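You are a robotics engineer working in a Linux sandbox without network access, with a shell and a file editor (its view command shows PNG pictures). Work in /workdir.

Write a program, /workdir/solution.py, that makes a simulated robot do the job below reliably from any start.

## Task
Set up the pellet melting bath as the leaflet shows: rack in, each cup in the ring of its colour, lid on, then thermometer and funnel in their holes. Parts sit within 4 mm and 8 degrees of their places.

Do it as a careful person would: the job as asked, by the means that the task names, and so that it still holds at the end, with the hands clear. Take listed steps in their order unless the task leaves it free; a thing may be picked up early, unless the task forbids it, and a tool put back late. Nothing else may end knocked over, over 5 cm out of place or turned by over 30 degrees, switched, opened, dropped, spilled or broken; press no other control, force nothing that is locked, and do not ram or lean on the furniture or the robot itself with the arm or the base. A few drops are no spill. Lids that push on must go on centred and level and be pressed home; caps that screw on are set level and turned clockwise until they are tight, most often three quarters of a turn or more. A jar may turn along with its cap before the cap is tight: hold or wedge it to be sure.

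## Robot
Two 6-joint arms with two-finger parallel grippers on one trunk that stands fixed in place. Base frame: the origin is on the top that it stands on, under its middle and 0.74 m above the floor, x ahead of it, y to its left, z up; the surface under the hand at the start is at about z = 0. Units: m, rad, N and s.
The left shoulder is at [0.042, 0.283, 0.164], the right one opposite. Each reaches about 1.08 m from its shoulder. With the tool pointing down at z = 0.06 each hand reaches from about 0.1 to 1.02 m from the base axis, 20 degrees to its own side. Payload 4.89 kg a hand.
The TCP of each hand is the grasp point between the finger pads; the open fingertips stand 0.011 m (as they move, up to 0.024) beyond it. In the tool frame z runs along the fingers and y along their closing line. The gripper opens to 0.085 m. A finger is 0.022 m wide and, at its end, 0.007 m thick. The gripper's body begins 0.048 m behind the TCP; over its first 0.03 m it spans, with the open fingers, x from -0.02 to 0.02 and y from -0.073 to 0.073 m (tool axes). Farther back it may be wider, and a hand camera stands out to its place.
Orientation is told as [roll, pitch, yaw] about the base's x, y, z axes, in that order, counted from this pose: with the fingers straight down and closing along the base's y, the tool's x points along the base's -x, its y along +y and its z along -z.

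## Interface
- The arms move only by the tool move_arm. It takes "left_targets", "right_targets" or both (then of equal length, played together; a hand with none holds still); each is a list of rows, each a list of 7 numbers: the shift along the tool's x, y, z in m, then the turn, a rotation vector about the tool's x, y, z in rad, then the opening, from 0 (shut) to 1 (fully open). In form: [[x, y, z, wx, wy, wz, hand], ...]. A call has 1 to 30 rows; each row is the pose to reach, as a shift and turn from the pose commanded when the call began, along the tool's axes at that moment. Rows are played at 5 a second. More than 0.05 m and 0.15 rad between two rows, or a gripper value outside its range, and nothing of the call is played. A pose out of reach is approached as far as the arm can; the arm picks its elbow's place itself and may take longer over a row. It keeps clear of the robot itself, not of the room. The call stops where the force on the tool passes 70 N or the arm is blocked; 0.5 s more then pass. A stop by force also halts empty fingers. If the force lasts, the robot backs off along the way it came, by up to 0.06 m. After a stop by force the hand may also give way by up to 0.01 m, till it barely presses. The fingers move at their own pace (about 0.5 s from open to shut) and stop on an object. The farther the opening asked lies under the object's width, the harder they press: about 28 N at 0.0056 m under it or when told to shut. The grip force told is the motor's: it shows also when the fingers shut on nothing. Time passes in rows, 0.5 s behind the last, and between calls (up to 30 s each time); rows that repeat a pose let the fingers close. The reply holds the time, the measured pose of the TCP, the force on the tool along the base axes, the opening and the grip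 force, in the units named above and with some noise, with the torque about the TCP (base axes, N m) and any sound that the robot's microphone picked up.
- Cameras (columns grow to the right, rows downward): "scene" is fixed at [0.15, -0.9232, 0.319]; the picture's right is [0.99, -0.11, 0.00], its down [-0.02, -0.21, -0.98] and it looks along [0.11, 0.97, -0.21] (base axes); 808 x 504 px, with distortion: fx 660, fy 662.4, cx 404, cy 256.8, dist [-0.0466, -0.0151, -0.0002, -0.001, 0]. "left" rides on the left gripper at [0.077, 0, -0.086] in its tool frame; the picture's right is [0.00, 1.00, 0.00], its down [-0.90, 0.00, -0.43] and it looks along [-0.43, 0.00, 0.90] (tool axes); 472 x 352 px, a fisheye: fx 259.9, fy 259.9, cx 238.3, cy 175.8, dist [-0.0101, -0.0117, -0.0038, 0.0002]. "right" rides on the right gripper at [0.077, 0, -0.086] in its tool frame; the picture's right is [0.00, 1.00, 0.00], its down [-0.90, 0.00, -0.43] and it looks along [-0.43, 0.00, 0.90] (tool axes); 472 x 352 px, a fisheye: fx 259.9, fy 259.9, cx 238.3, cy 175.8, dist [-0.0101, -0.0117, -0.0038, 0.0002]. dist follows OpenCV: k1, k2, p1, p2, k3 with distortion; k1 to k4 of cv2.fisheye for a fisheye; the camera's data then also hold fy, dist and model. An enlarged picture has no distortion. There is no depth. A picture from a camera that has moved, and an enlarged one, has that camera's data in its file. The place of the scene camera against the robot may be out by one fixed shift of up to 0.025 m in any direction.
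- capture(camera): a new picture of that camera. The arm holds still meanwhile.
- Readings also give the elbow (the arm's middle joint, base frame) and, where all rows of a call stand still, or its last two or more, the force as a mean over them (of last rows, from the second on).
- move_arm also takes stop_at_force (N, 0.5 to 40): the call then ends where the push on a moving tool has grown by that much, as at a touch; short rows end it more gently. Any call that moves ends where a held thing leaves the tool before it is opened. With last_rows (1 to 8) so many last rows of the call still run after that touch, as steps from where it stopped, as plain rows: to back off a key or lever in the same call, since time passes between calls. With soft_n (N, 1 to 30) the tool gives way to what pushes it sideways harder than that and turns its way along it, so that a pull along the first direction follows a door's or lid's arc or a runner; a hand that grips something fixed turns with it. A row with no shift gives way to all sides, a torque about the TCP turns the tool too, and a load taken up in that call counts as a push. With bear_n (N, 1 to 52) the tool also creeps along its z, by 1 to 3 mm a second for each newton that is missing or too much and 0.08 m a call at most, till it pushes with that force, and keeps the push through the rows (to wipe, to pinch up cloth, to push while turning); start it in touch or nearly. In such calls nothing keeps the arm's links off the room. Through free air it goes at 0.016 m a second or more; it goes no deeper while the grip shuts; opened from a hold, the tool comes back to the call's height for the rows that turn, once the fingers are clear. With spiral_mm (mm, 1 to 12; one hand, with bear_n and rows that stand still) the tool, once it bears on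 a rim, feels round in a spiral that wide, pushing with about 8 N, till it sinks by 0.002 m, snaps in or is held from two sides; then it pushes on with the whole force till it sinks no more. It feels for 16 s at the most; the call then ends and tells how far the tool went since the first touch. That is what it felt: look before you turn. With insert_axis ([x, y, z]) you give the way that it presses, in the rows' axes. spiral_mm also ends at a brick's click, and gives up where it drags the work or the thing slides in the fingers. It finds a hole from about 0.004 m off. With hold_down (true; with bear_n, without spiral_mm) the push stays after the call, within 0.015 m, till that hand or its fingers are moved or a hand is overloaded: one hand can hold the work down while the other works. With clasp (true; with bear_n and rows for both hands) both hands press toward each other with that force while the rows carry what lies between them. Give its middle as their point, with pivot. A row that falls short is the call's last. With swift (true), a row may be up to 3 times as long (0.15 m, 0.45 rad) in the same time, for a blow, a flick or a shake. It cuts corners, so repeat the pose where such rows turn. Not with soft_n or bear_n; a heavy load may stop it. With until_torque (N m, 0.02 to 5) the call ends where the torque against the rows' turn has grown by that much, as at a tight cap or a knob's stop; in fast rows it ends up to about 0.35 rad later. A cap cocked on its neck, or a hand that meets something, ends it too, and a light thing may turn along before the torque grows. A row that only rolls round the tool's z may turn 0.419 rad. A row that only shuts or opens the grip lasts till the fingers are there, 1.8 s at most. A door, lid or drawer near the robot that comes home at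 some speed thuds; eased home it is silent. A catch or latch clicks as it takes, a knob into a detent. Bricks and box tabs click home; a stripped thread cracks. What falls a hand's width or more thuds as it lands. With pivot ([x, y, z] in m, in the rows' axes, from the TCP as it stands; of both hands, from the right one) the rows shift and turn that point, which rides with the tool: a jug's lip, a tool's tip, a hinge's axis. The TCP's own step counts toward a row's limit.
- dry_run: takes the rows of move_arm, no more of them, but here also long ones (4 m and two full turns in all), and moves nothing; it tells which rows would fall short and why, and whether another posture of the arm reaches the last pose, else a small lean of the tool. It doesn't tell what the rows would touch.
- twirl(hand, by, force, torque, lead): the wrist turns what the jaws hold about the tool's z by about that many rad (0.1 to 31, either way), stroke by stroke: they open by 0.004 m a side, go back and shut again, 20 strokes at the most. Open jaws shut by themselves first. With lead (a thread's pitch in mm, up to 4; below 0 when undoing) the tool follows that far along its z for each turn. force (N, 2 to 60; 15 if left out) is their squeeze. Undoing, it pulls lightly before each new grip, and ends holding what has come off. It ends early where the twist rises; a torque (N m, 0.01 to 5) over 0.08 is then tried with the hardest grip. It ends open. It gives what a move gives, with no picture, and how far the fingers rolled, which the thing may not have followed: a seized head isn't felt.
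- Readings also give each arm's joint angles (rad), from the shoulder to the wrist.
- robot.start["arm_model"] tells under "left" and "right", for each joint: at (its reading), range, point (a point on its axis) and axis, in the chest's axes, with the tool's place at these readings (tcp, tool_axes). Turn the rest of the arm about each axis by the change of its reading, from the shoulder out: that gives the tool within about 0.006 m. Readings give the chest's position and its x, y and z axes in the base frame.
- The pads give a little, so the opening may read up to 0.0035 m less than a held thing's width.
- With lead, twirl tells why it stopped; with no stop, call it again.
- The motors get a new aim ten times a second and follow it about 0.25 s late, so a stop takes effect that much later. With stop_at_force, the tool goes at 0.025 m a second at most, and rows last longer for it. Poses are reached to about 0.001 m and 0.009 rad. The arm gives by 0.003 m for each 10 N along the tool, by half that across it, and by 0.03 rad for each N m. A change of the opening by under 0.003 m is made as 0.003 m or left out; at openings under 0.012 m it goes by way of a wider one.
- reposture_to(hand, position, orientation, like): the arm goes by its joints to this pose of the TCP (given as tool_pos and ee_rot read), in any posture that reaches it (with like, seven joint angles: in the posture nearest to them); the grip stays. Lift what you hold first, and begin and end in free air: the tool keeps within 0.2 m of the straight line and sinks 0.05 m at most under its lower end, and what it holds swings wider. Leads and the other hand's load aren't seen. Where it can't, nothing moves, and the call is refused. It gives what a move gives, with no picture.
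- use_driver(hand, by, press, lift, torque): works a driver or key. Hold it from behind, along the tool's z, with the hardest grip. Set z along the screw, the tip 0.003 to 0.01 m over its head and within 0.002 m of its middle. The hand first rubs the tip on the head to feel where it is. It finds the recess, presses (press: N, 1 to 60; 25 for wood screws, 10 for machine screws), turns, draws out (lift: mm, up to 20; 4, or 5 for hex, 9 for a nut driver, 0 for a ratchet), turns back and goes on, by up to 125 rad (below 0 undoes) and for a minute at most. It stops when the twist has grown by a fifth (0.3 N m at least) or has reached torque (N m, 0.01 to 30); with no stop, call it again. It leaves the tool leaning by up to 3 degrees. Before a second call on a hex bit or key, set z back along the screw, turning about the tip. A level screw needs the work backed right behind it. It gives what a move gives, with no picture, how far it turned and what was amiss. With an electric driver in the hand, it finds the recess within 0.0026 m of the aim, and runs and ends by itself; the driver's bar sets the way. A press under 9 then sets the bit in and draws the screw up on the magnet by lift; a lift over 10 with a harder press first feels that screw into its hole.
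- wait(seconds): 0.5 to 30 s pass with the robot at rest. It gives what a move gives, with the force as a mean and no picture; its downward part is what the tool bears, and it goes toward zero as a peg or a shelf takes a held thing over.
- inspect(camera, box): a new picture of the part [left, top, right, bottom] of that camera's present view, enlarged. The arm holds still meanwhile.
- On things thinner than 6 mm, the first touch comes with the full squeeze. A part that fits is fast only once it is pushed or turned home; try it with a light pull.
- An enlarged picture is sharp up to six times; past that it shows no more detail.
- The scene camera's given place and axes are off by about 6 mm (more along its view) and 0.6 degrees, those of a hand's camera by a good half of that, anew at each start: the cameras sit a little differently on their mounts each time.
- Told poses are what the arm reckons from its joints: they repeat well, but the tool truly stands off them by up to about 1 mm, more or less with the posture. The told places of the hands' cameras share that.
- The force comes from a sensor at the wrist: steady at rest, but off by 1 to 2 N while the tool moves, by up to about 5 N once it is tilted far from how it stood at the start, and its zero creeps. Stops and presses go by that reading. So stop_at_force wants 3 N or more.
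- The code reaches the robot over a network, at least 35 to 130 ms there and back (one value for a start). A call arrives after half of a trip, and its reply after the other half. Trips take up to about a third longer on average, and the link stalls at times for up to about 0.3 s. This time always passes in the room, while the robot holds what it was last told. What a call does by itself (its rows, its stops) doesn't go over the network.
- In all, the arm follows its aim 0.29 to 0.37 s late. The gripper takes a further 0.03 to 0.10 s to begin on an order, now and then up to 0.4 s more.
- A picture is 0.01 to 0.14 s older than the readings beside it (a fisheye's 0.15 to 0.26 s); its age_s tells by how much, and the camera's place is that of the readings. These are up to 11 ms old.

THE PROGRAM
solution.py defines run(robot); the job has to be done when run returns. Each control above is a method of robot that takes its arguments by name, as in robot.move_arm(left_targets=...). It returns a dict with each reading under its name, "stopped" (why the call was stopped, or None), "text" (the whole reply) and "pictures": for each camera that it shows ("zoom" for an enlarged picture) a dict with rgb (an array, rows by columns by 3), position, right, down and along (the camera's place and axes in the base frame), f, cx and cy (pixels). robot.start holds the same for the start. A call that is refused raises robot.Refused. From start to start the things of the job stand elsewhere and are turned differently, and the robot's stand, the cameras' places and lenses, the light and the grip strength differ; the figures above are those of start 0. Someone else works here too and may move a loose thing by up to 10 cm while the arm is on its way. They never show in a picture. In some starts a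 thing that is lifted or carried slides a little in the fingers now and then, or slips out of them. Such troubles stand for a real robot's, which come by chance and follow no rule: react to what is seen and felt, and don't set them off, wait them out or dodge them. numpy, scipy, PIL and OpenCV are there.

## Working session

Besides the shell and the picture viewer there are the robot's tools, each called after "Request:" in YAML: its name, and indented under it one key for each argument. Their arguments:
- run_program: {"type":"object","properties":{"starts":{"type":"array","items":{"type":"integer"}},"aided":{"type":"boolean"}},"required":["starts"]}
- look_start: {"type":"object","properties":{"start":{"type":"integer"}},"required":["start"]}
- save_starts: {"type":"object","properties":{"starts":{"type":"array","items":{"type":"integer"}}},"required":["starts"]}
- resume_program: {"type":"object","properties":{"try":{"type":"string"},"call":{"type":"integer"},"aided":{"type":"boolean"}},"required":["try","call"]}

Start 0 reads:
time_s: 0.0
left_tool_pos: [0.5144, 0.2242, 0.3232]
left_ee_rot: [0.0, 0.0, 0.0]
left_contact_force: [0.0, 0.0, 0.0]
left_wrist_torque: [0.0, 0.0, 0.0]
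left_gripper_width: 0.0853
left_grasp_force: 0.0
left_joint angles: [0.133, -0.037, 0.0, 1.667, 1.63, 1.571, 0.133]
left_elbow: [0.0438, 0.4151, 0.5889]
right_tool_pos: [0.5211, -0.2081, 0.3462]
right_ee_rot: [0.0, 0.0, 0.0]
right_contact_force: [0.0, 0.0, 0.0]
right_wrist_torque: [0.0, 0.0, 0.0]
right_gripper_width: 0.0853
right_grasp_force: 0.1
right_joint angles: [0.164, -0.007, 0.0, 1.58, 1.573, 1.571, 0.164]
right_elbow: [0.0561, -0.414, 0.589]
chest position: [-0.0001, 0.0001, 0.1641]
chest axes: [[1.0, 0.0, 0.0], [0.0, 1.0, 0.0], [0.0, 0.0, 1.0]]
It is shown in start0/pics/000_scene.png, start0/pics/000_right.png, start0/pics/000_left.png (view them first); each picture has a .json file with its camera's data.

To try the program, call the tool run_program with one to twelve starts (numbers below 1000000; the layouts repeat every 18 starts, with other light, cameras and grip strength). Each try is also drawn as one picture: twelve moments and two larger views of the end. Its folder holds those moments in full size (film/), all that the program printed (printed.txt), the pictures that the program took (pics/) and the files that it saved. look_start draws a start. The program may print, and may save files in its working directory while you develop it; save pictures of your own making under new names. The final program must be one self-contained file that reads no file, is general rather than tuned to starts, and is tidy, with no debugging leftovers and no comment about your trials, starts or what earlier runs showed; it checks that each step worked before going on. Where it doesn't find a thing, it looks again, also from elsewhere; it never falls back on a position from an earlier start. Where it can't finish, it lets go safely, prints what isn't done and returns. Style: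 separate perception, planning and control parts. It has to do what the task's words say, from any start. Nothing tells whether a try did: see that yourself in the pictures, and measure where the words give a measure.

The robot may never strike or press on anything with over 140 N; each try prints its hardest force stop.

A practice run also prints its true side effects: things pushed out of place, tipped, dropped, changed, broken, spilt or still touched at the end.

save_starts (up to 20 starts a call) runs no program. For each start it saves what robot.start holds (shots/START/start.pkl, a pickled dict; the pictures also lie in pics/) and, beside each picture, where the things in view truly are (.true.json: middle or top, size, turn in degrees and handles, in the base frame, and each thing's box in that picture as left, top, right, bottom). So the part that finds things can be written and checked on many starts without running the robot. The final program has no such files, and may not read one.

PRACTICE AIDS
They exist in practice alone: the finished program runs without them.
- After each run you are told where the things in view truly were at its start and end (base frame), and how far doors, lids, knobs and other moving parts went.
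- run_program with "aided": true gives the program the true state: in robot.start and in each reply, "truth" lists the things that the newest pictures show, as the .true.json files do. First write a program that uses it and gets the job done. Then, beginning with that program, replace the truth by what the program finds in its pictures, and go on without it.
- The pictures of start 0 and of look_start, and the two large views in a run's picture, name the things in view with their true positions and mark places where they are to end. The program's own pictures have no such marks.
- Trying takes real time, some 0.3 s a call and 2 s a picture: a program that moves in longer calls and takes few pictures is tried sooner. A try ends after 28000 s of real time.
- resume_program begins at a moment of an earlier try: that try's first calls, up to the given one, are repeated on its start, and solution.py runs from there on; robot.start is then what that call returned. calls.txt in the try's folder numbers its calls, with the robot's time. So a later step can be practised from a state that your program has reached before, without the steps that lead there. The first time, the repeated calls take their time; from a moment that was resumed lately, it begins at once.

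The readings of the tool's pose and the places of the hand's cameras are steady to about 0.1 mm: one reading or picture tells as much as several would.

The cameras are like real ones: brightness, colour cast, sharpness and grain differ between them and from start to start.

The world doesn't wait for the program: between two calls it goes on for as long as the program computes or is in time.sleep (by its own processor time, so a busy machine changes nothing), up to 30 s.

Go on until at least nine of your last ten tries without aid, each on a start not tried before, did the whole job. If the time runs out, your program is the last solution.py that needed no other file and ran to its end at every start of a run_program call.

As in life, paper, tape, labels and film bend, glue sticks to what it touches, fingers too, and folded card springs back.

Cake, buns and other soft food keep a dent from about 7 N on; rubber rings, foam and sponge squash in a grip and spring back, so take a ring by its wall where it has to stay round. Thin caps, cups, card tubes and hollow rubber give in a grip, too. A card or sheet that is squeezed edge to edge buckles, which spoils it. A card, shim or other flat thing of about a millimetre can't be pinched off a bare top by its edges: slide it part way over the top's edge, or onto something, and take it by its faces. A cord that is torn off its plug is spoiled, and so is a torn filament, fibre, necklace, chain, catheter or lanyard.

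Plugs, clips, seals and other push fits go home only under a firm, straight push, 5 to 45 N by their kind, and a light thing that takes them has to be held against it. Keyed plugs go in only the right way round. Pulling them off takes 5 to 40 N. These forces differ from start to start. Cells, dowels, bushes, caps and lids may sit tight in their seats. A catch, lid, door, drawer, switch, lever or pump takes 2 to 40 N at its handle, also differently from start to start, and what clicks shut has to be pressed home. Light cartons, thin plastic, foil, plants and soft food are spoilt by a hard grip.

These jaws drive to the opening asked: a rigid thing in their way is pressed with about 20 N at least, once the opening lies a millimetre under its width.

```bash
cd /workdir; ls -laR . | head -50; nproc; free -g; python3 -c "import cv2, numpy, scipy; print(cv2.__version__, numpy.__version__, scipy.__version__)"; python3 --version
```

```text
.:
total 16
drwxr-xr-x  4 agent agent 4096 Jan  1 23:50 .
drwxr-xr-x 22 root  root  4096 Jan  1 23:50 ..
drwxr-xr-x  2 agent agent 4096 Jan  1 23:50 pics
drwxr-xr-x  3 agent agent 4096 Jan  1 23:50 start0

./pics:
total 8
drwxr-xr-x 2 agent agent 4096 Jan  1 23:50 .
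drwxr-xr-x 4 agent agent 4096 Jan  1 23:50 ..

./start0:
total 12
drwxr-xr-x 3 agent agent 4096 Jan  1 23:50 .
drwxr-xr-x 4 agent agent 4096 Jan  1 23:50 ..
drwxr-xr-x 2 agent agent 4096 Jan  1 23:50 pics

./start0/pics:
total 1084
drwxr-xr-x 2 agent agent   4096 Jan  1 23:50 .
drwxr-xr-x 3 agent agent   4096 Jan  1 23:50 ..
-rw-r--r-- 1 agent agent    274 Jan  1  1970 000_left.json
-rw-r--r-- 1 agent agent 199897 Jan  1  1970 000_left.png
-rw-r--r-- 1 agent agent    274 Jan  1  1970 000_right.json
-rw-r--r-- 1 agent agent 255030 Jan  1  1970 000_right.png
-rw-r--r-- 1 agent agent    276 Jan  1  1970 000_scene.json
-rw-r--r-- 1 agent agent 628499 Jan  1  1970 000_scene.png
2
               total        used        free      shared  buff/cache   available
Mem:               3           0           3           0           0           3
Swap:              0           0           0
4.12.0 2.3.5 1.16.1
Python 3.13.15
```

View /workdir/start0/pics/000_scene.png

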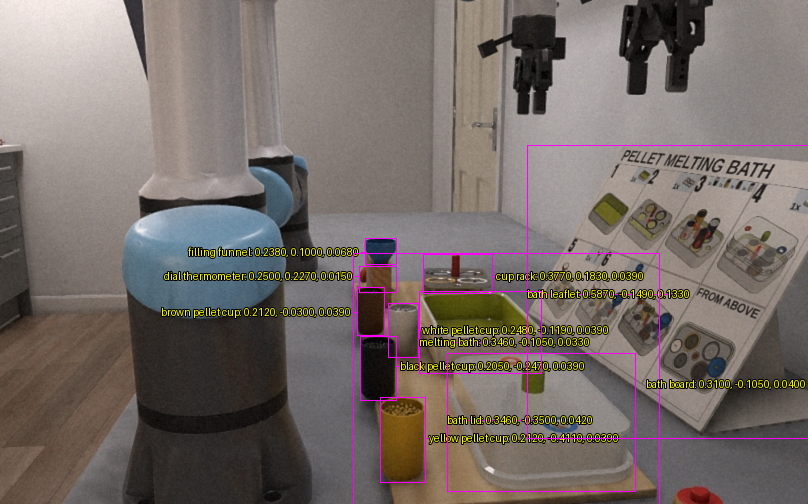

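View /workdir/start0/pics/000_right.png

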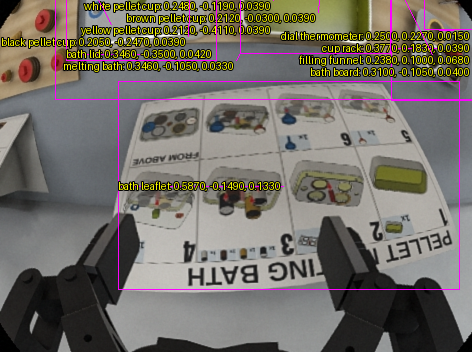

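View /workdir/start0/pics/000_left.png

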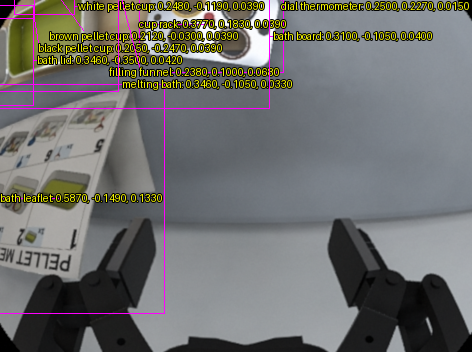

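Request:
save_starts:
  starts: [0,1,2,3,4,5,6,7,8,9,10,11,12,13,14,15,16,17]

```text
shots/0: start.pkl, pics/000_scene.true.json, pics/000_right.true.json, pics/000_left.true.json
shots/1: start.pkl, pics/000_scene.true.json, pics/000_right.true.json, pics/000_left.true.json
shots/2: start.pkl, pics/000_scene.true.json, pics/000_right.true.json, pics/000_left.true.json
shots/3: start.pkl, pics/000_scene.true.json, pics/000_right.true.json, pics/000_left.true.json
shots/4: start.pkl, pics/000_scene.true.json, pics/000_right.true.json, pics/000_left.true.json
shots/5: start.pkl, pics/000_scene.true.json, pics/000_right.true.json, pics/000_left.true.json
shots/6: start.pkl, pics/000_scene.true.json, pics/000_right.true.json, pics/000_left.true.json
shots/7: start.pkl, pics/000_scene.true.json, pics/000_right.true.json, pics/000_left.true.json
shots/8: start.pkl, pics/000_scene.true.json, pics/000_right.true.json, pics/000_left.true.json
shots/9: start.pkl, pics/000_scene.true.json, pics/000_right.true.json, pics/000_left.true.json
shots/10: start.pkl, pics/000_scene.true.json, pics/000_right.true.json, pics/000_left.true.json
shots/11: start.pkl, pics/000_scene.true.json, pics/000_right.true.json, pics/000_left.true.json
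shots/12: start.pkl, pics/000_scene.true.json, pics/000_right.true.json, pics/000_left.true.json
shots/13: start.pkl, pics/000_scene.true.json, pics/000_right.true.json, pics/000_left.true.json
shots/14: start.pkl, pics/000_scene.true.json, pics/000_right.true.json, pics/000_left.true.json
shots/15: start.pkl, pics/000_scene.true.json, pics/000_right.true.json, pics/000_left.true.json
shots/16: start.pkl, pics/000_scene.true.json, pics/000_right.true.json, pics/000_left.true.json
shots/17: start.pkl, pics/000_scene.true.json, pics/000_right.true.json, pics/000_left.true.json
```

```bash
cd /workdir; cat start0/pics/*.json; ls -R shots | head -40
```

```text
{"position": [0.438, 0.2248, 0.4098], "right": [-0.0001, 1.0, -0.0013], "down": [0.9021, 0.0006, 0.4316], "along": [0.4316, -0.0011, -0.9021], "f": 259.9, "cx": 238.3, "cy": 175.8, "fy": 259.9, "dist": [-0.0101, -0.0117, -0.0038, 0.0002], "model": "fisheye", "age_s": 0.206}{"position": [0.4441, -0.2092, 0.4316], "right": [-0.0004, 1.0, -0.0012], "down": [0.9019, 0.0009, 0.432], "along": [0.432, -0.0009, -0.9019], "f": 259.9, "cx": 238.3, "cy": 175.8, "fy": 259.9, "dist": [-0.0101, -0.0117, -0.0038, 0.0002], "model": "fisheye", "age_s": 0.194}{"position": [0.15, -0.9232, 0.319], "right": [0.9935, -0.1135, 0.0], "down": [-0.0244, -0.2132, -0.9767], "along": [0.1109, 0.9704, -0.2146], "f": 660.0, "cx": 404.0, "cy": 256.8, "fy": 662.4, "dist": [-0.0466, -0.0151, -0.0002, -0.001, 0], "model": "radial", "age_s": 0.023}shots:
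0
1
10
11
12
13
14
15
16
17
2
3
4
5
6
7
8
9

shots/0:
pics
start.pkl

shots/0/pics:
000_left.json
000_left.png
000_left.true.json
000_right.json
000_right.png
000_right.true.json
000_scene.json
000_scene.png
000_scene.true.json

shots/1:
pics
start.pkl

shots/1/pics:
```

```bash
cd /workdir; cat shots/0/pics/000_scene.true.json; echo; python3 -c "
import pickle
d=pickle.load(open('shots/0/start.pkl','rb'))
for k,v in d.items():
    if k=='pictures':
        for c,p in v.items(): print(c,{a:(b.shape if a=='rgb' else b) for a,b in p.items()})
    else: print(k,':',v)
"
```

```text
{"time_s": 0.0, "things": [{"name": "cup rack", "centre": [0.377, 0.183, 0.039], "size": [0.182, 0.114, 0.068], "yaw": 81.0, "tilt": 3, "foot_top_z": [-0.001, 0.078], "box": [423, 254, 492, 293]}, {"name": "white pellet cup", "centre": [0.248, -0.119, 0.039], "size": [0.038, 0.038, 0.06], "yaw": -87.0, "tilt": 0, "foot_top_z": [0.009, 0.07], "box": [388, 303, 418, 357]}, {"name": "brown pellet cup", "centre": [0.212, -0.03, 0.039], "size": [0.038, 0.038, 0.06], "yaw": -112.0, "tilt": 0, "foot_top_z": [0.009, 0.07], "box": [357, 287, 384, 335]}, {"name": "yellow pellet cup", "centre": [0.212, -0.411, 0.039], "size": [0.038, 0.038, 0.06], "yaw": -97.0, "tilt": 0, "foot_top_z": [0.009, 0.07], "box": [380, 397, 425, 482]}, {"name": "black pellet cup", "centre": [0.205, -0.247, 0.039], "size": [0.038, 0.038, 0.06], "yaw": 36.0, "tilt": 0, "foot_top_z": [0.009, 0.07], "box": [360, 336, 396, 400]}, {"name": "bath lid", "centre": [0.346, -0.35, 0.042], "size": [0.206, 0.138, 0.065], "yaw": -90.0, "tilt": 0, "foot_top_z": [0.009, 0.074], "box": [447, 353, 635, 491]}, {"name": "dial thermometer", "centre": [0.25, 0.227, 0.015], "size": [0.038, 0.038, 0.097], "yaw": 4.0, "tilt": 85, "foot_top_z": [-0.011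, 0.042], "box": [359, 266, 396, 292]}, {"name": "filling funnel", "centre": [0.238, 0.1, 0.068], "size": [0.05, 0.05, 0.094], "yaw": -90.0, "tilt": 0, "foot_top_z": [0.021, 0.115], "box": [365, 238, 396, 264]}, {"name": "bath leaflet", "centre": [0.587, -0.149, 0.133], "size": [0.42, 0.193, 0.265], "yaw": -84.0, "tilt": 0, "foot_top_z": [0.0, 0.265], "box": [527, 145, 818, 438]}, {"name": "melting bath", "centre": [0.346, -0.105, 0.033], "size": [0.196, 0.128, 0.048], "yaw": -90.0, "tilt": 0, "foot_top_z": [0.009, 0.057], "box": [419, 291, 541, 373]}, {"name": "bath board", "centre": [0.31, -0.105, 0.04], "size": [0.72, 0.22, 0.079], "yaw": -90.0, "tilt": 0, "foot_top_z": [0.0, 0.079], "box": [353, 253, 659, 516]}]}
stopped : None
text : time_s: 0.0
left_tool_pos: [0.5144, 0.2242, 0.3232]
left_ee_rot: [0.0, 0.0, 0.0]
left_contact_force: [0.0, 0.0, 0.0]
left_wrist_torque: [0.0, 0.0, 0.0]
left_gripper_width: 0.0853
left_grasp_force: 0.0
left_joint angles: [0.133, -0.037, 0.0, 1.667, 1.63, 1.571, 0.133]
left_elbow: [0.0438, 0.4151, 0.5889]
right_tool_pos: [0.5211, -0.2081, 0.3462]
right_ee_rot: [0.0, 0.0, 0.0]
right_contact_force: [0.0, 0.0, 0.0]
right_wrist_torque: [0.0, 0.0, 0.0]
right_gripper_width: 0.0853
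right_grasp_force: 0.1
right_joint angles: [0.164, -0.007, 0.0, 1.58, 1.573, 1.571, 0.164]
right_elbow: [0.0561, -0.414, 0.589]
chest position: [-0.0001, 0.0001, 0.1641]
chest axes: [[1.0, 0.0, 0.0], [0.0, 1.0, 0.0], [0.0, 0.0, 1.0]]
time_s : 0.0
left_tool_pos : [0.5144, 0.2242, 0.3232]
left_ee_rot : [0.0, 0.0, 0.0]
left_contact_force : [0.0, 0.0, 0.0]
left_wrist_torque : [0.0, 0.0, 0.0]
left_gripper_width : 0.0853
left_grasp_force : 0.0
left_joint angles : [0.133, -0.037, 0.0, 1.667, 1.63, 1.571, 0.133]
left_elbow : [0.0438, 0.4151, 0.5889]
right_tool_pos : [0.5211, -0.2081, 0.3462]
right_ee_rot : [0.0, 0.0, 0.0]
right_contact_force : [0.0, 0.0, 0.0]
right_wrist_torque : [0.0, 0.0, 0.0]
right_gripper_width : 0.0853
right_grasp_force : 0.1
right_joint angles : [0.164, -0.007, 0.0, 1.58, 1.573, 1.571, 0.164]
right_elbow : [0.0561, -0.414, 0.589]
chest position : [-0.0001, 0.0001, 0.1641]
chest axes : [[1.0, 0.0, 0.0], [0.0, 1.0, 0.0], [0.0, 0.0, 1.0]]
scene {'position': array([ 0.15  , -0.9232,  0.319 ]), 'right': array([ 0.9935, -0.1135,  0.    ]), 'down': array([-0.0244, -0.2132, -0.9767]), 'along': array([ 0.1109,  0.9704, -0.2146]), 'f': 660.0, 'cx': 404.0, 'cy': 256.8, 'fy': 662.4, 'dist': array([-0.0466, -0.0151, -0.0002, -0.001 ,  0.    ]), 'model': 'radial', 'age_s': 0.023, 'rgb': (504, 808, 3)}
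right {'position': array([ 0.4441, -0.2092,  0.4316]), 'right': array([-4.0e-04,  1.0e+00, -1.2e-03]), 'down': array([9.019e-01, 9.000e-04, 4.320e-01]), 'along': array([ 4.320e-01, -9.000e-04, -9.019e-01]), 'f': 259.9, 'cx': 238.3, 'cy': 175.8, 'fy': 259.9, 'dist': array([-0.0101, -0.0117, -0.0038,  0.0002]), 'model': 'fisheye', 'age_s': 0.194, 'rgb': (352, 472, 3)}
left {'position': array([0.438 , 0.2248, 0.4098]), 'right': array([-1.0e-04,  1.0e+00, -1.3e-03]), 'down': array([9.021e-01, 6.000e-04, 4.316e-01]), 'along': array([ 0.4316, -0.0011, -0.9021]), 'f': 259.9, 'cx': 238.3, 'cy': 175.8, 'fy': 259.9, 'dist': array([-0.0101, -0.0117, -0.0038,  0.0002]), 'model': 'fisheye', 'age_s': 0.206, 'rgb': (352, 472, 3)}
arm_model : {'left': {'at': [0.13265, -0.03578, 0.0, 1.66679, 1.63101, 1.5708, 0.13247], 'range': [[-2.96706, 2.96706], [-1.65806, 1.95477], [0.0, 0.0], [0.03491, 2.86234], [-1.15192, 4.76475], [-2.96706, 2.96706], [-3.05433, 3.05433]], 'point': [[0.06, 0.42, 0.0], [0.0418, 0.2832, 0.0], [0.0418, 0.2832, 0.0], [0.044, 0.4151, 0.4248], [0.4318, 0.3633, 0.4012], [0.4151, 0.2374, 0.4012], [0.5142, 0.2242, 0.3012]], 'axis': [[0.0, 0.0, -1.0], [0.1322, 0.9912, 0.0], [0.0, 0.0, 0.0], [0.1322, 0.9912, 0.0], [-0.1322, -0.9912, 0.0], [0.9912, -0.1322, 0.0], [0.0, 0.0001, 1.0]], 'slides': [False, False, False, False, False, False, False], 'tcp': [0.5142, 0.2242, 0.1592], 'tool_axes': [[-1.0, 0.0001, 0.0], [0.0001, 1.0, -0.0001], [0.0, -0.0001, -1.0]]}, 'right': {'at': [0.16354, -0.00628, 0.0, 1.579, 1.57307, 1.57062, 0.16354], 'range': [[-2.96706, 2.96706], [-1.65806, 1.95477], [0.0, 0.0], [0.03491, 2.86234], [-1.15192, 4.76475], [-2.96706, 2.96706], [-3.05433, 3.05433]], 'point': [[0.06, -0.42, 0.0], [0.0375, -0.2838, 0.0], [0.0375, -0.2838, 0.0], [0.0562, -0.4135, 0.425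], [0.443, -0.3497, 0.4243], [0.4223, -0.2244, 0.4243], [0.521, -0.2081, 0.3243]], 'axis': [[0.0, 0.0, 1.0], [-0.1629, 0.9866, 0.0], [0.0, 0.0, 0.0], [-0.1629, 0.9866, 0.0], [0.1629, -0.9866, 0.0], [-0.9866, -0.1629, -0.0003], [0.0003, 0.0002, -1.0]], 'slides': [False, False, False, False, False, False, False], 'tcp': [0.521, -0.208, 0.1823], 'tool_axes': [[-1.0, -0.0001, -0.0003], [-0.0001, 1.0, 0.0002], [0.0003, 0.0002, -1.0]]}}
```

```bash
cd /workdir; mkdir -p dev; python3 -c "
import cv2, numpy as np
for n,g in enumerate([range(0,6),range(6,12),range(12,18)]):
    ims=[cv2.imread(f'shots/{i}/pics/000_scene.png') for i in g]
    print([i.shape for i in ims])
    ims=[cv2.resize(i,(808,504)) for i in ims]
    cv2.imwrite(f'dev/m{n}.png',np.vstack([np.hstack(ims[0:2]),np.hstack(ims[2:4]),np.hstack(ims[4:6])]))
"
```

```text
[(504, 808, 3), (504, 808, 3), (504, 808, 3), (504, 808, 3), (504, 808, 3), (504, 808, 3)]
[(504, 808, 3), (504, 808, 3), (504, 808, 3), (504, 808, 3), (504, 808, 3), (504, 808, 3)]
[(504, 808, 3), (504, 808, 3), (504, 808, 3), (504, 808, 3), (504, 808, 3), (504, 808, 3)]
```

View /workdir/dev/m0.png

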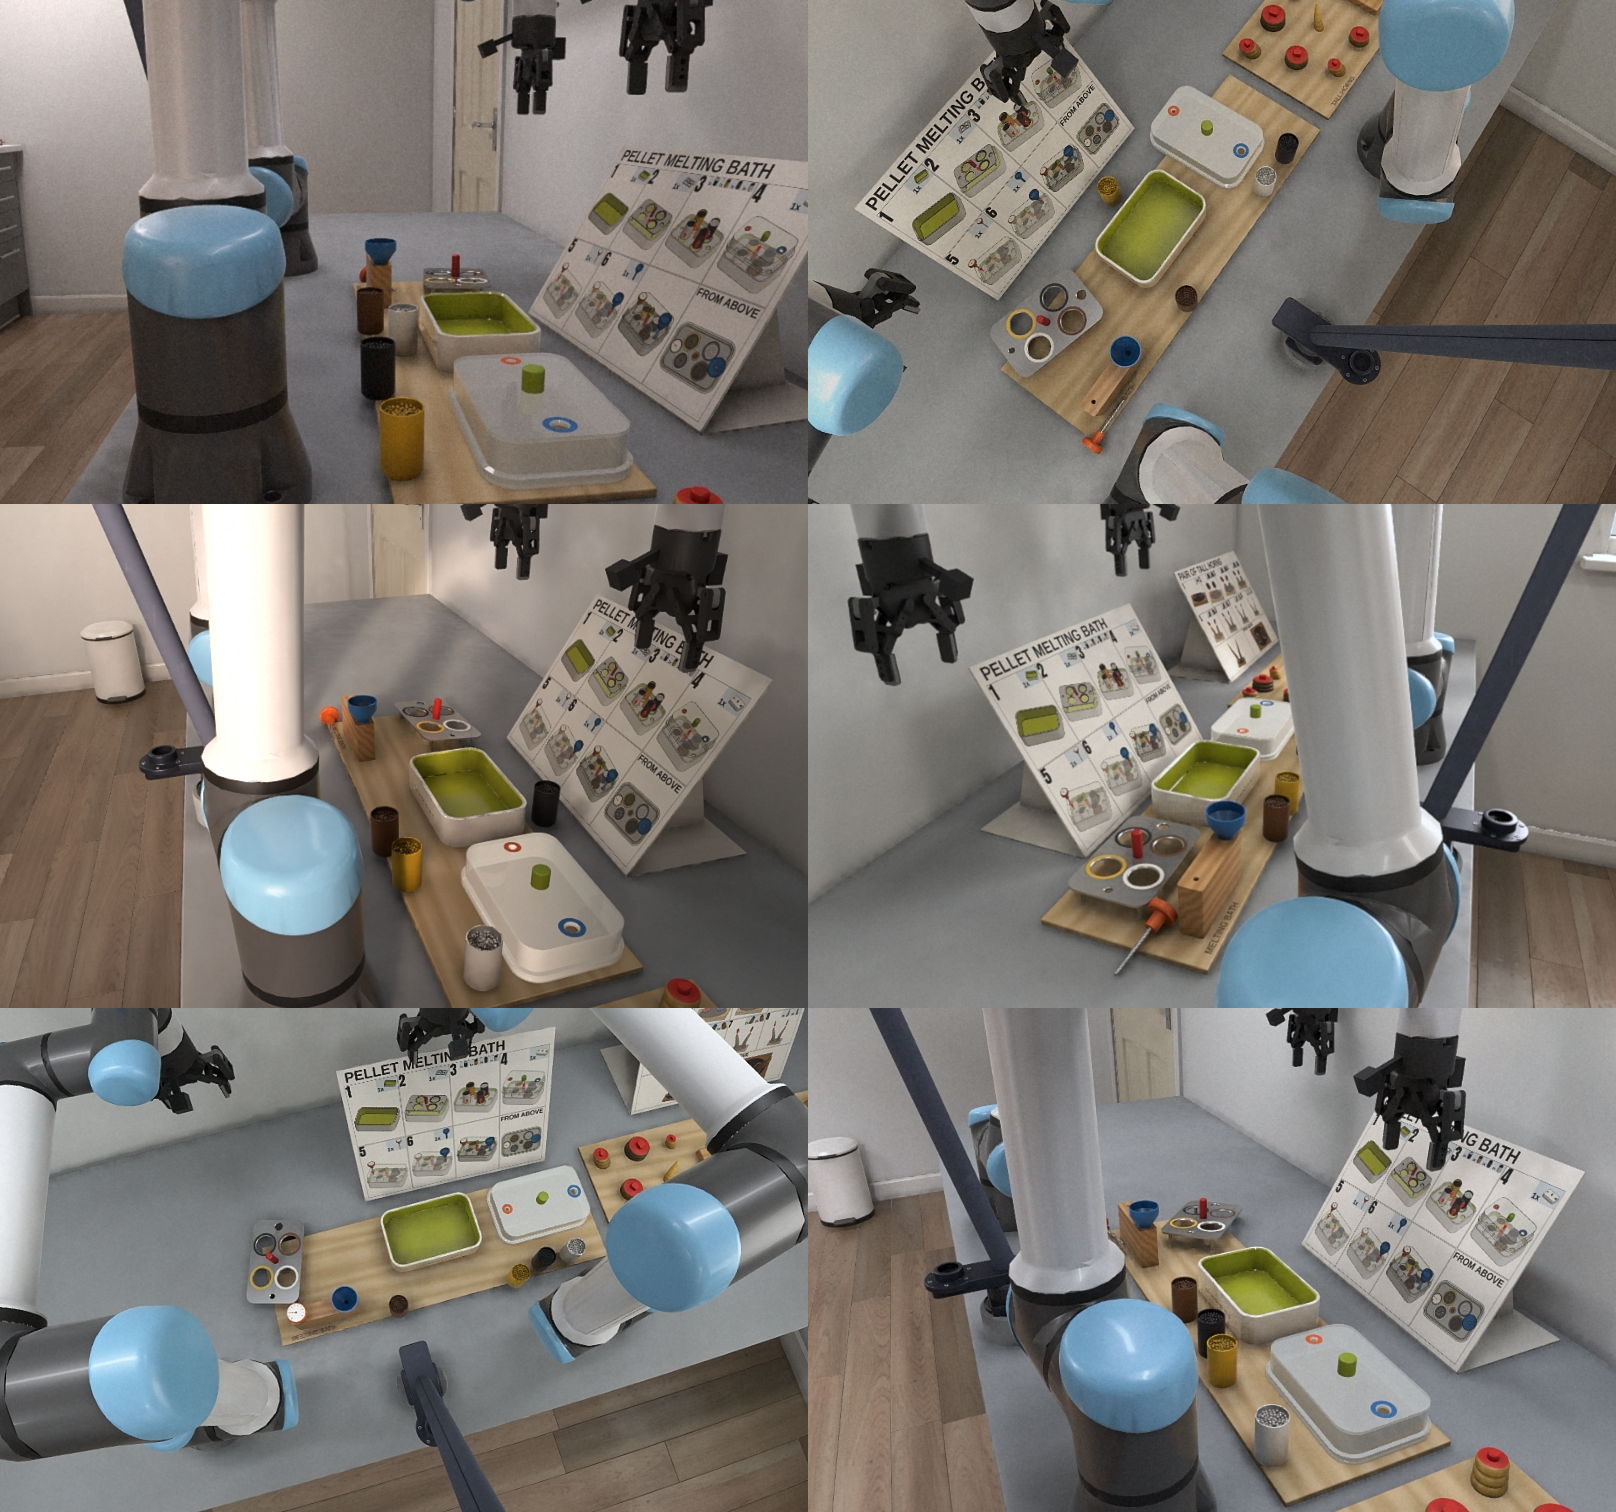

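View /workdir/dev/m1.png

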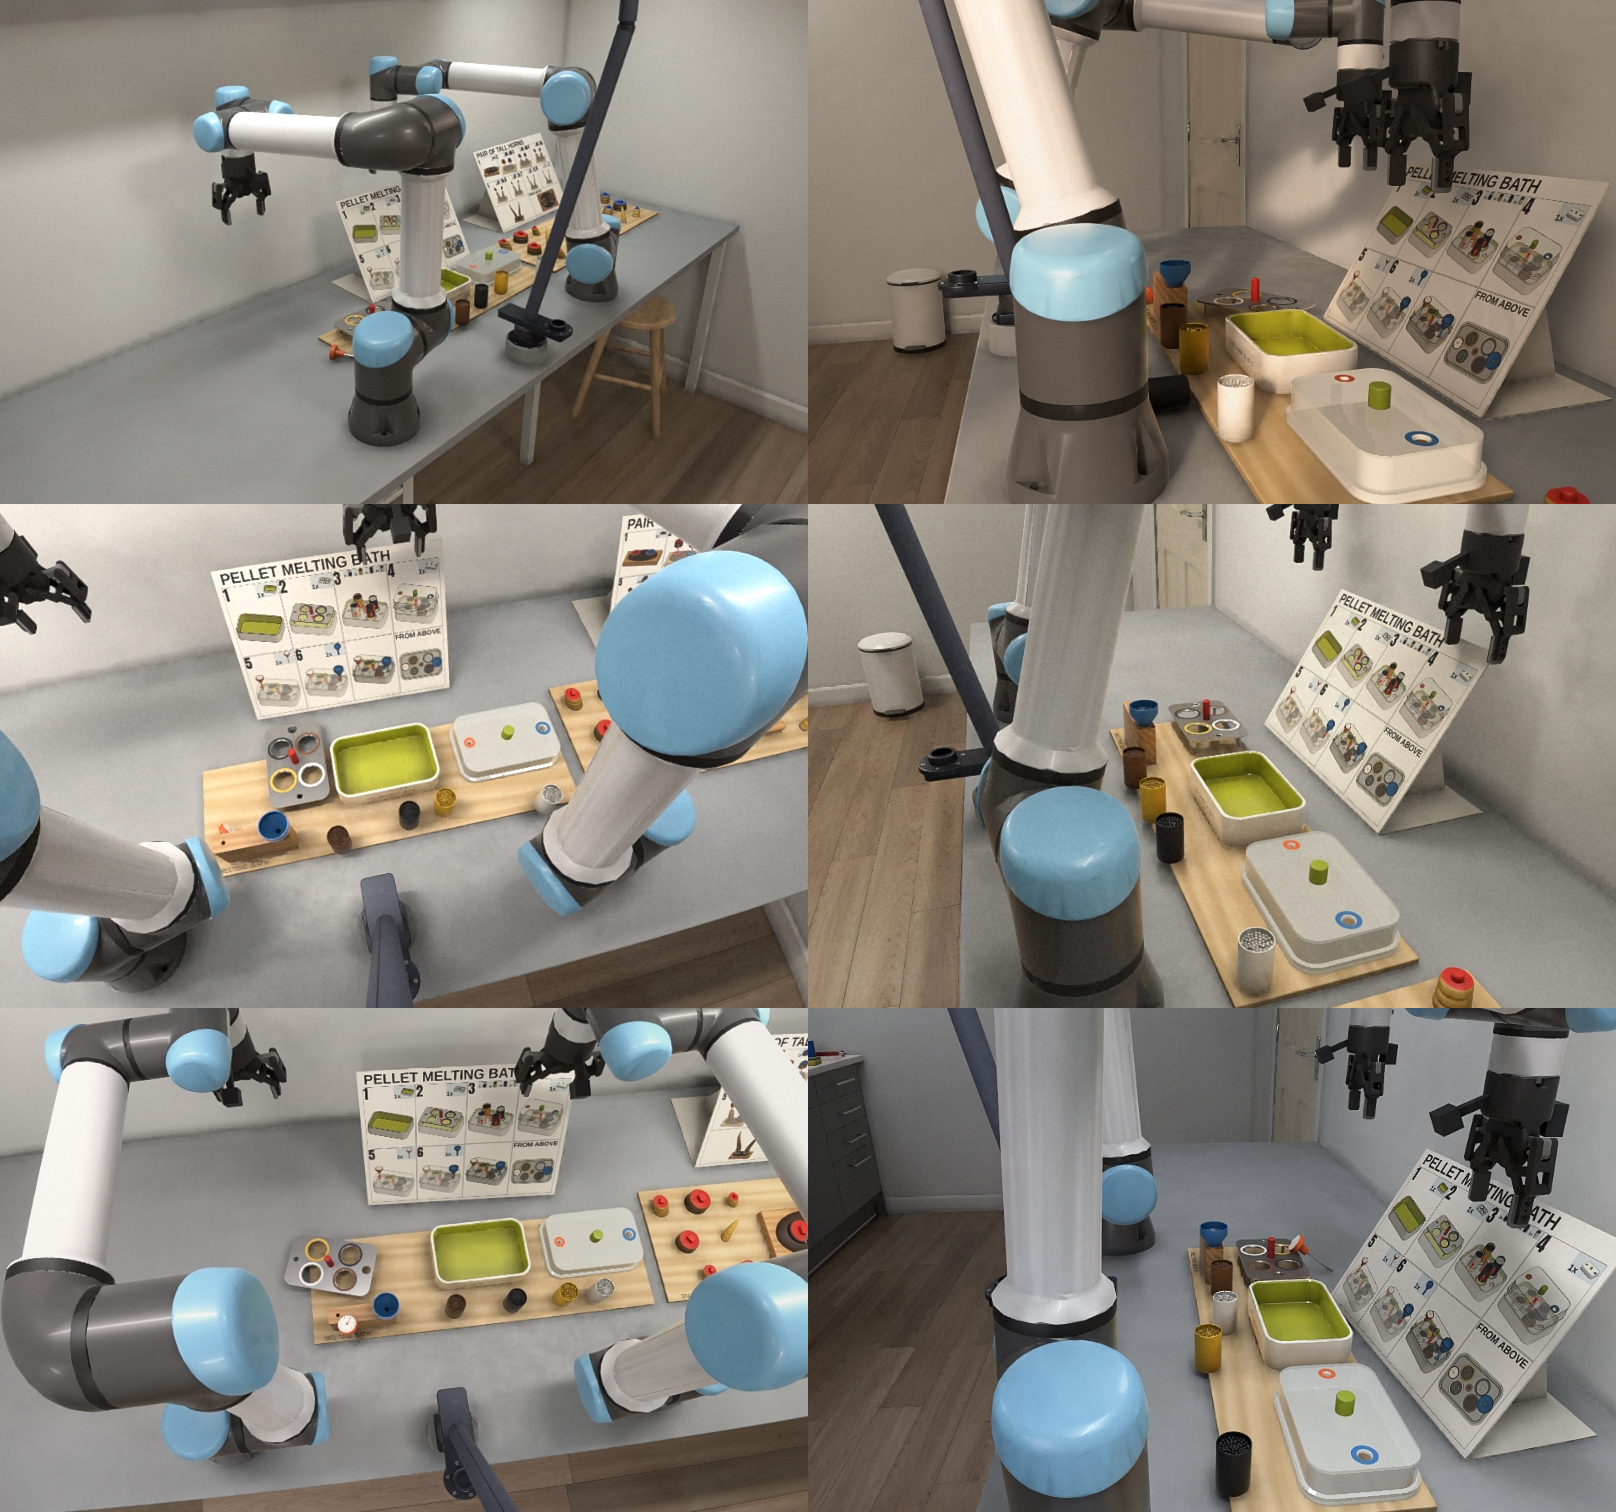

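View /workdir/dev/m2.png

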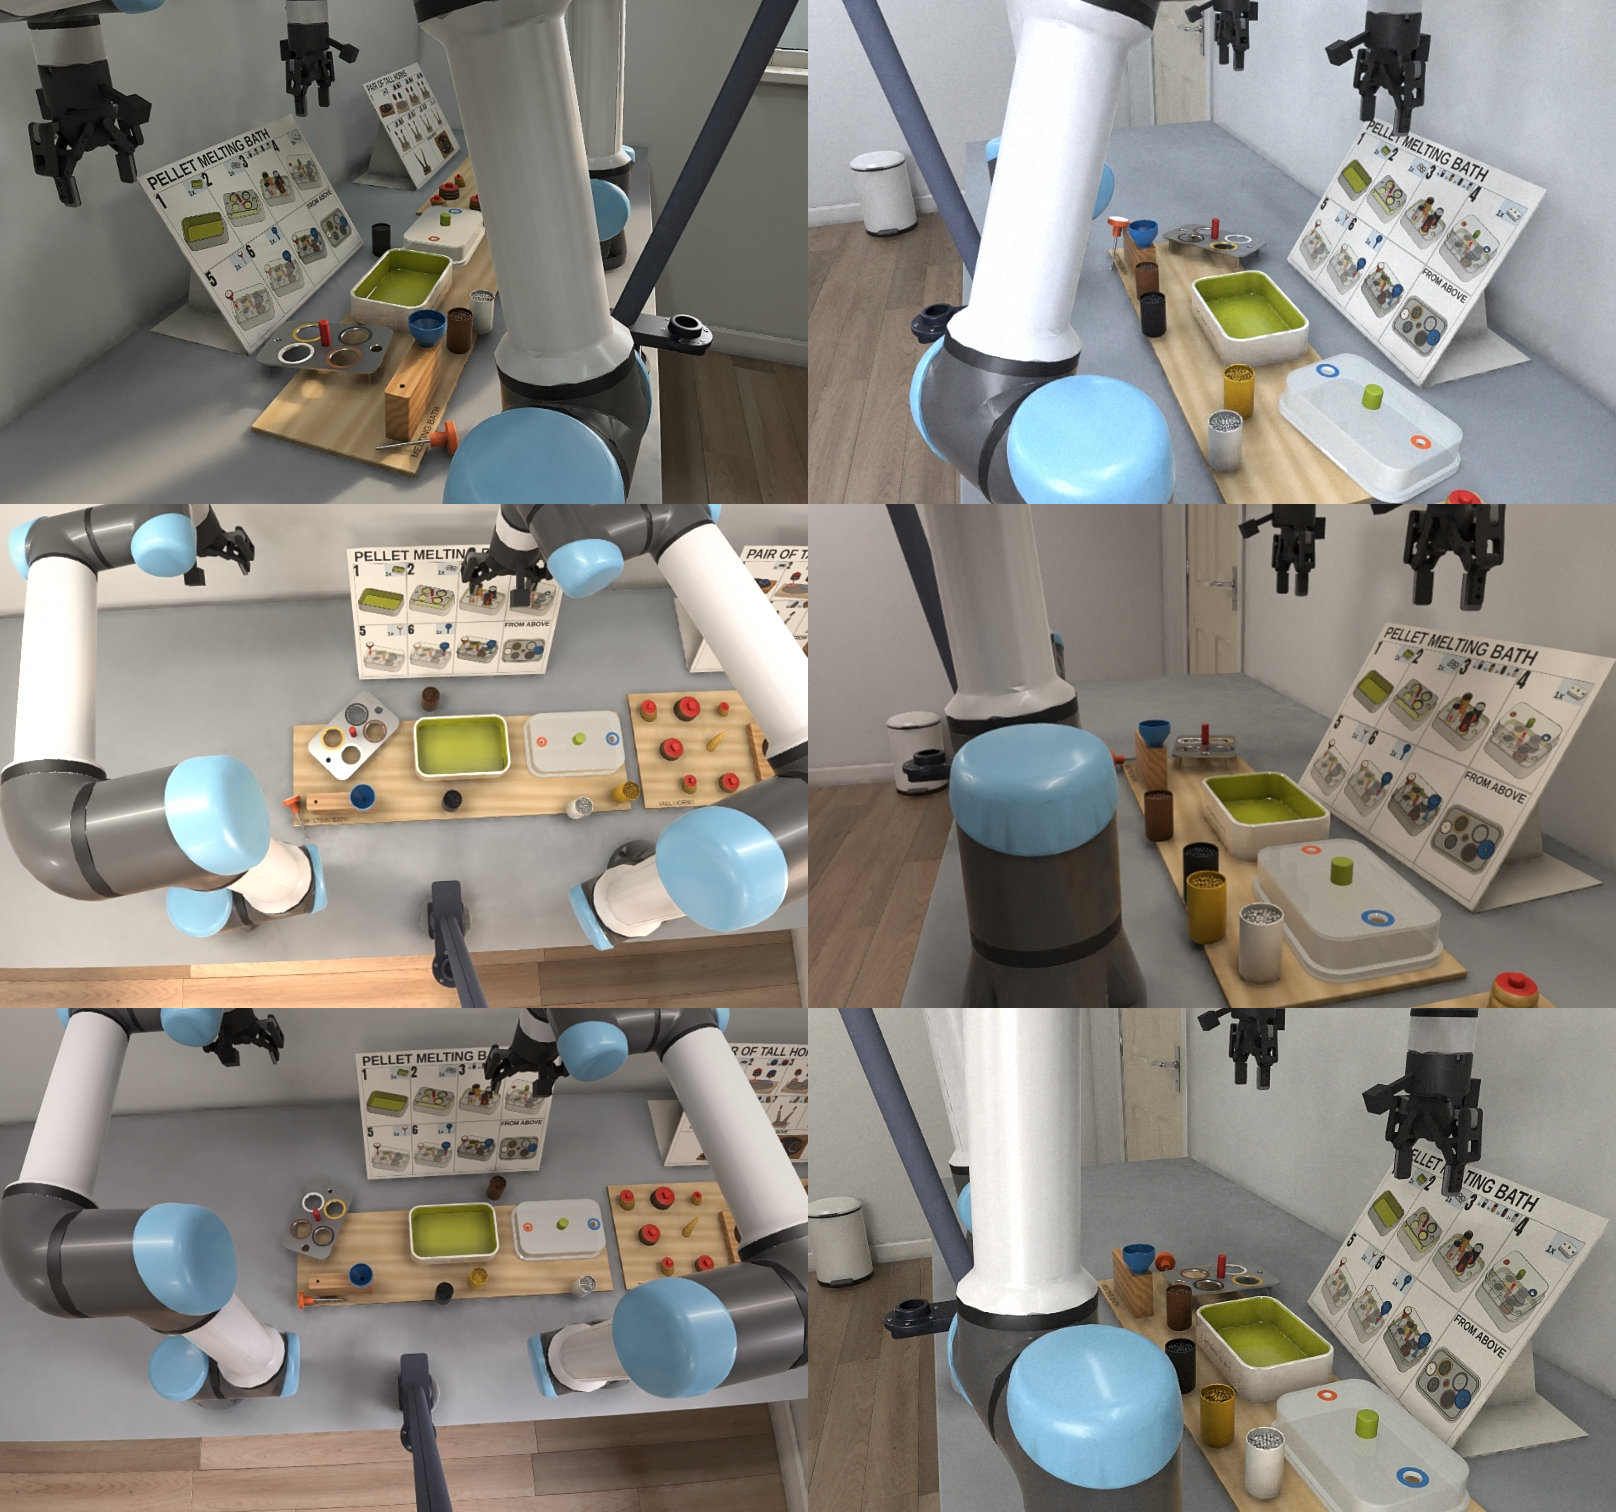

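```bash
cd /workdir; python3 -c "
import json,pickle
for i in range(18):
    T={}
    for c in ['scene','left','right']:
        for t in json.load(open(f'shots/{i}/pics/000_{c}.true.json'))['things']: T[t['name']]=t
    d=pickle.load(open(f'shots/{i}/start.pkl','rb'))
    print('==',i,d['left_tool_pos'],d['right_tool_pos'],d['pictures']['scene']['position'])
    for n in sorted(T):
        t=T[n]; print('  ',n,t['centre'],t['size'],t['yaw'],t['tilt'],t['foot_top_z'])
" | head -80
```

```text
== 0 [0.5144, 0.2242, 0.3232] [0.5211, -0.2081, 0.3462] [ 0.15   -0.9232  0.319 ]
   bath board [0.31, -0.105, 0.04] [0.72, 0.22, 0.079] -90.0 0 [0.0, 0.079]
   bath leaflet [0.587, -0.149, 0.133] [0.42, 0.193, 0.265] -84.0 0 [0.0, 0.265]
   bath lid [0.346, -0.35, 0.042] [0.206, 0.138, 0.065] -90.0 0 [0.009, 0.074]
   black pellet cup [0.205, -0.247, 0.039] [0.038, 0.038, 0.06] 36.0 0 [0.009, 0.07]
   brown pellet cup [0.212, -0.03, 0.039] [0.038, 0.038, 0.06] -112.0 0 [0.009, 0.07]
   cup rack [0.377, 0.183, 0.039] [0.182, 0.114, 0.068] 81.0 3 [-0.001, 0.078]
   dial thermometer [0.25, 0.227, 0.015] [0.038, 0.038, 0.097] 4.0 85 [-0.011, 0.042]
   filling funnel [0.238, 0.1, 0.068] [0.05, 0.05, 0.094] -90.0 0 [0.021, 0.115]
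   melting bath [0.346, -0.105, 0.033] [0.196, 0.128, 0.048] -90.0 0 [0.009, 0.057]
   white pellet cup [0.248, -0.119, 0.039] [0.038, 0.038, 0.06] -87.0 0 [0.009, 0.07]
   yellow pellet cup [0.212, -0.411, 0.039] [0.038, 0.038, 0.06] -97.0 0 [0.009, 0.07]
== 1 [0.4394, 0.3482, 0.3596] [0.5588, -0.0509, 0.2817] [0.0667 0.1918 1.0187]
   bath board [0.31, -0.005, 0.04] [0.72, 0.22, 0.079] -90.0 0 [0.0, 0.079]
   bath leaflet [0.601, 0.053, 0.133] [0.42, 0.193, 0.265] -90.0 0 [0.0, 0.265]
   bath lid [0.371, -0.216, 0.042] [0.206, 0.138, 0.065] -178.0 0 [0.009, 0.074]
   black pellet cup [0.229, -0.276, 0.039] [0.038, 0.038, 0.06] 11.0 0 [0.009, 0.07]
   brown pellet cup [0.217, 0.066, 0.039] [0.038, 0.038, 0.06] 21.0 0 [0.009, 0.07]
   cup rack [0.395, 0.24, 0.043] [0.182, 0.114, 0.068] -105.0 0 [0.009, 0.077]
   dial thermometer [0.207, 0.317, 0.015] [0.038, 0.038, 0.097] -180.0 85 [-0.011, 0.042]
   filling funnel [0.238, 0.2, 0.068] [0.05, 0.05, 0.094] -90.0 0 [0.021, 0.115]
   melting bath [0.346, -0.005, 0.033] [0.196, 0.128, 0.048] -90.0 0 [0.009, 0.057]
   white pellet cup [0.226, -0.196, 0.039] [0.038, 0.038, 0.06] 68.0 0 [0.009, 0.07]
   yellow pellet cup [0.453, -0.018, 0.03] [0.038, 0.038, 0.06] 28.0 0 [0.0, 0.061]
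== 2 [0.5334, 0.1741, 0.3013] [0.5623, -0.226, 0.2758] [ 0.043  -0.8778  0.5424]
   bath board [0.31, -0.105, 0.04] [0.72, 0.22, 0.079] -90.0 0 [0.0, 0.079]
   bath leaflet [0.599, -0.113, 0.133] [0.42, 0.193, 0.265] -92.0 0 [0.0, 0.265]
   bath lid [0.346, -0.35, 0.042] [0.206, 0.138, 0.065] -90.0 0 [0.009, 0.074]
   black pellet cup [0.452, -0.165, 0.03] [0.038, 0.038, 0.06] 97.0 0 [0.0, 0.061]
   brown pellet cup [0.203, -0.176, 0.039] [0.038, 0.038, 0.06] 43.0 0 [0.009, 0.07]
   cup rack [0.393, 0.163, 0.039] [0.182, 0.114, 0.068] 94.0 6 [-0.002, 0.079]
   dial thermometer [0.202, 0.224, 0.015] [0.038, 0.038, 0.097] 170.0 85 [-0.015, 0.046]
   filling funnel [0.238, 0.1, 0.068] [0.05, 0.05, 0.094] -90.0 0 [0.021, 0.115]
   melting bath [0.346, -0.105, 0.033] [0.196, 0.128, 0.048] -90.0 0 [0.009, 0.057]
   red-jointed horn segment [0.413, -0.531, 0.026] [0.049, 0.042, 0.035] -109.0 0 [0.009, 0.044]
   white pellet cup [0.242, -0.428, 0.039] [0.038, 0.038, 0.06] 86.0 0 [0.009, 0.07]
   yellow pellet cup [0.211, -0.254, 0.039] [0.038, 0.038, 0.06] 103.0 0 [0.009, 0.07]
== 3 [0.6085, 0.1782, 0.2858] [0.5912, -0.3354, 0.3272] [0.0349 0.6828 0.5   ]
   bath leaflet [0.534, -0.091, 0.133] [0.42, 0.193, 0.265] -91.0 0 [0.0, 0.265]
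   bath lid [0.346, -0.35, 0.042] [0.206, 0.138, 0.065] -90.0 0 [0.009, 0.074]
   black pellet cup [0.23, -0.305, 0.039] [0.038, 0.038, 0.06] 53.0 0 [0.009, 0.07]
   brown pellet cup [0.206, -0.022, 0.039] [0.038, 0.038, 0.06] 81.0 0 [0.009, 0.07]
   cup rack [0.35, 0.13, 0.043] [0.182, 0.114, 0.068] -90.0 0 [0.009, 0.077]
   dial thermometer [0.285, 0.247, 0.016] [0.038, 0.038, 0.097] -66.0 73 [-0.02, 0.051]
   filling funnel [0.238, 0.1, 0.068] [0.05, 0.05, 0.094] -90.0 0 [0.021, 0.115]
   red-jointed horn segment [0.413, -0.53, 0.026] [0.049, 0.042, 0.035] -109.0 0 [0.009, 0.044]
   white pellet cup [0.233, -0.438, 0.039] [0.038, 0.038, 0.06] 108.0 0 [0.009, 0.07]
   yellow pellet cup [0.211, -0.097, 0.039] [0.038, 0.038, 0.06] -117.0 0 [0.009, 0.07]
== 4 [0.5545, 0.245, 0.3025] [0.5319, -0.1782, 0.299] [-0.0149  0.0236  1.0478]
   bath board [0.26, -0.105, 0.04] [0.72, 0.22, 0.079] -90.0 0 [0.0, 0.079]
   bath leaflet [0.503, -0.203, 0.133] [0.42, 0.193, 0.265] -92.0 0 [0.0, 0.265]
   bath lid [0.296, -0.35, 0.042] [0.206, 0.138, 0.065] -90.0 0 [0.009, 0.074]
   black pellet cup [0.173, -0.314, 0.039] [0.038, 0.038, 0.06] 44.0 0 [0.009, 0.07]
   brown pellet cup [0.159, 0.003, 0.039] [0.038, 0.038, 0.06] 89.0 0 [0.009, 0.07]
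   cup rack [0.324, 0.227, 0.039] [0.182, 0.114, 0.068] -17.0 6 [-0.002, 0.079]
   dial thermometer [0.188, 0.195, 0.062] [0.038, 0.038, 0.097] -90.0 0 [0.013, 0.11]
   filling funnel [0.188, 0.1, 0.068] [0.05, 0.05, 0.094] -90.0 0 [0.021, 0.115]
   melting bath [0.296, -0.105, 0.033] [0.196, 0.128, 0.048] -90.0 0 [0.009, 0.057]
   white pellet cup [0.175, -0.38, 0.039] [0.038, 0.038, 0.06] 31.0 0 [0.009, 0.07]
   yellow pellet cup [0.154, -0.251, 0.039] [0.038, 0.038, 0.06] 16.0 0 [0.009, 0.07]
== 5 [0.6759, 0.3175, 0.2669] [0.5181, -0.2147, 0.2667] [-0.0587 -0.8706  0.5552]
   bath board [0.31, -0.105, 0.04] [0.72, 0.22, 0.079] -90.0 0 [0.0, 0.079]
   bath leaflet [0.616, -0.154, 0.133] [0.42, 0.193, 0.265] -91.0 0 [0.0, 0.265]
   bath lid [0.346, -0.35, 0.042] [0.206, 0.138, 0.065] -90.0 0 [0.009, 0.074]
   black pellet cup [0.235, -0.19, 0.039] [0.038, 0.038, 0.06] -90.0 0 [0.009, 0.07]
   brown pellet cup [0.234, -0.092, 0.039] [0.038, 0.038, 0.06] -15.0 0 [0.009, 0.07]
   cup rack [0.378, 0.182, 0.039] [0.182, 0.114, 0.068] 49.0 3 [-0.001, 0.078]
   dial thermometer [0.208, 0.229, 0.015] [0.038, 0.038, 0.097] -166.0 85 [-0.008, 0.039]
   filling funnel [0.238, 0.1, 0.068] [0.05, 0.05, 0.094] -90.0 0 [0.021, 0.115]
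   melting bath [0.346, -0.105, 0.033] [0.196, 0.128, 0.048] -90.0 0 [0.009, 0.057]
   red-jointed horn segment [0.413, -0.531, 0.026] [0.049, 0.042, 0.035] -109.0 0 [0.009, 0.044]
   white pellet cup [0.217, -0.4, 0.039] [0.038, 0.038, 0.06] -85.0 0 [0.009, 0.07]
   yellow pellet cup [0.223, -0.253, 0.039] [0.038, 0.038, 0.06] 48.0 0 [0.009, 0.07]
== 6 [0.557, 0.3952, 0.3243] [0.5565, -0.0719, 0.346] [-0.7314  1.191   0.8619]
   bath board [0.31, -0.055, 0.04] [0.72, 0.22, 0.079] -90.0 0 [0.0, 0.079]
   bath leaflet [0.545, -0.135, 0.133] [0.42, 0.193, 0.265] -92.0 0 [0.0, 0.265]
   bath lid [0.346, -0.3, 0.042] [0.206, 0.138, 0.065] -90.0 0 [0.009, 0.074]
   black pellet cup [0.224, -0.109, 0.039] [0.038, 0.038, 0.06] 103.0 0 [0.009, 0.07]
   brown pellet cup [0.202, -0.002, 0.039] [0.038, 0.038, 0.06] -102.0 0 [0.009, 0.07]
   cup rack [0.35, 0.18, 0.043] [0.182, 0.114, 0.068] -90.0 0 [0.009, 0.077]Traceback (most recent call last):
  File "<string>", line 10, in <module>
    t=T[n]; print('  ',n,t['centre'],t['size'],t['yaw'],t['tilt'],t['foot_top_z'])
            ~~~~~^^^^^^^^^^^^^^^^^^^^^^^^^^^^^^^^^^^^^^^^^^^^^^^^^^^^^^^^^^^^^^^^^
BrokenPipeError: [Errno 32] Broken pipe
```

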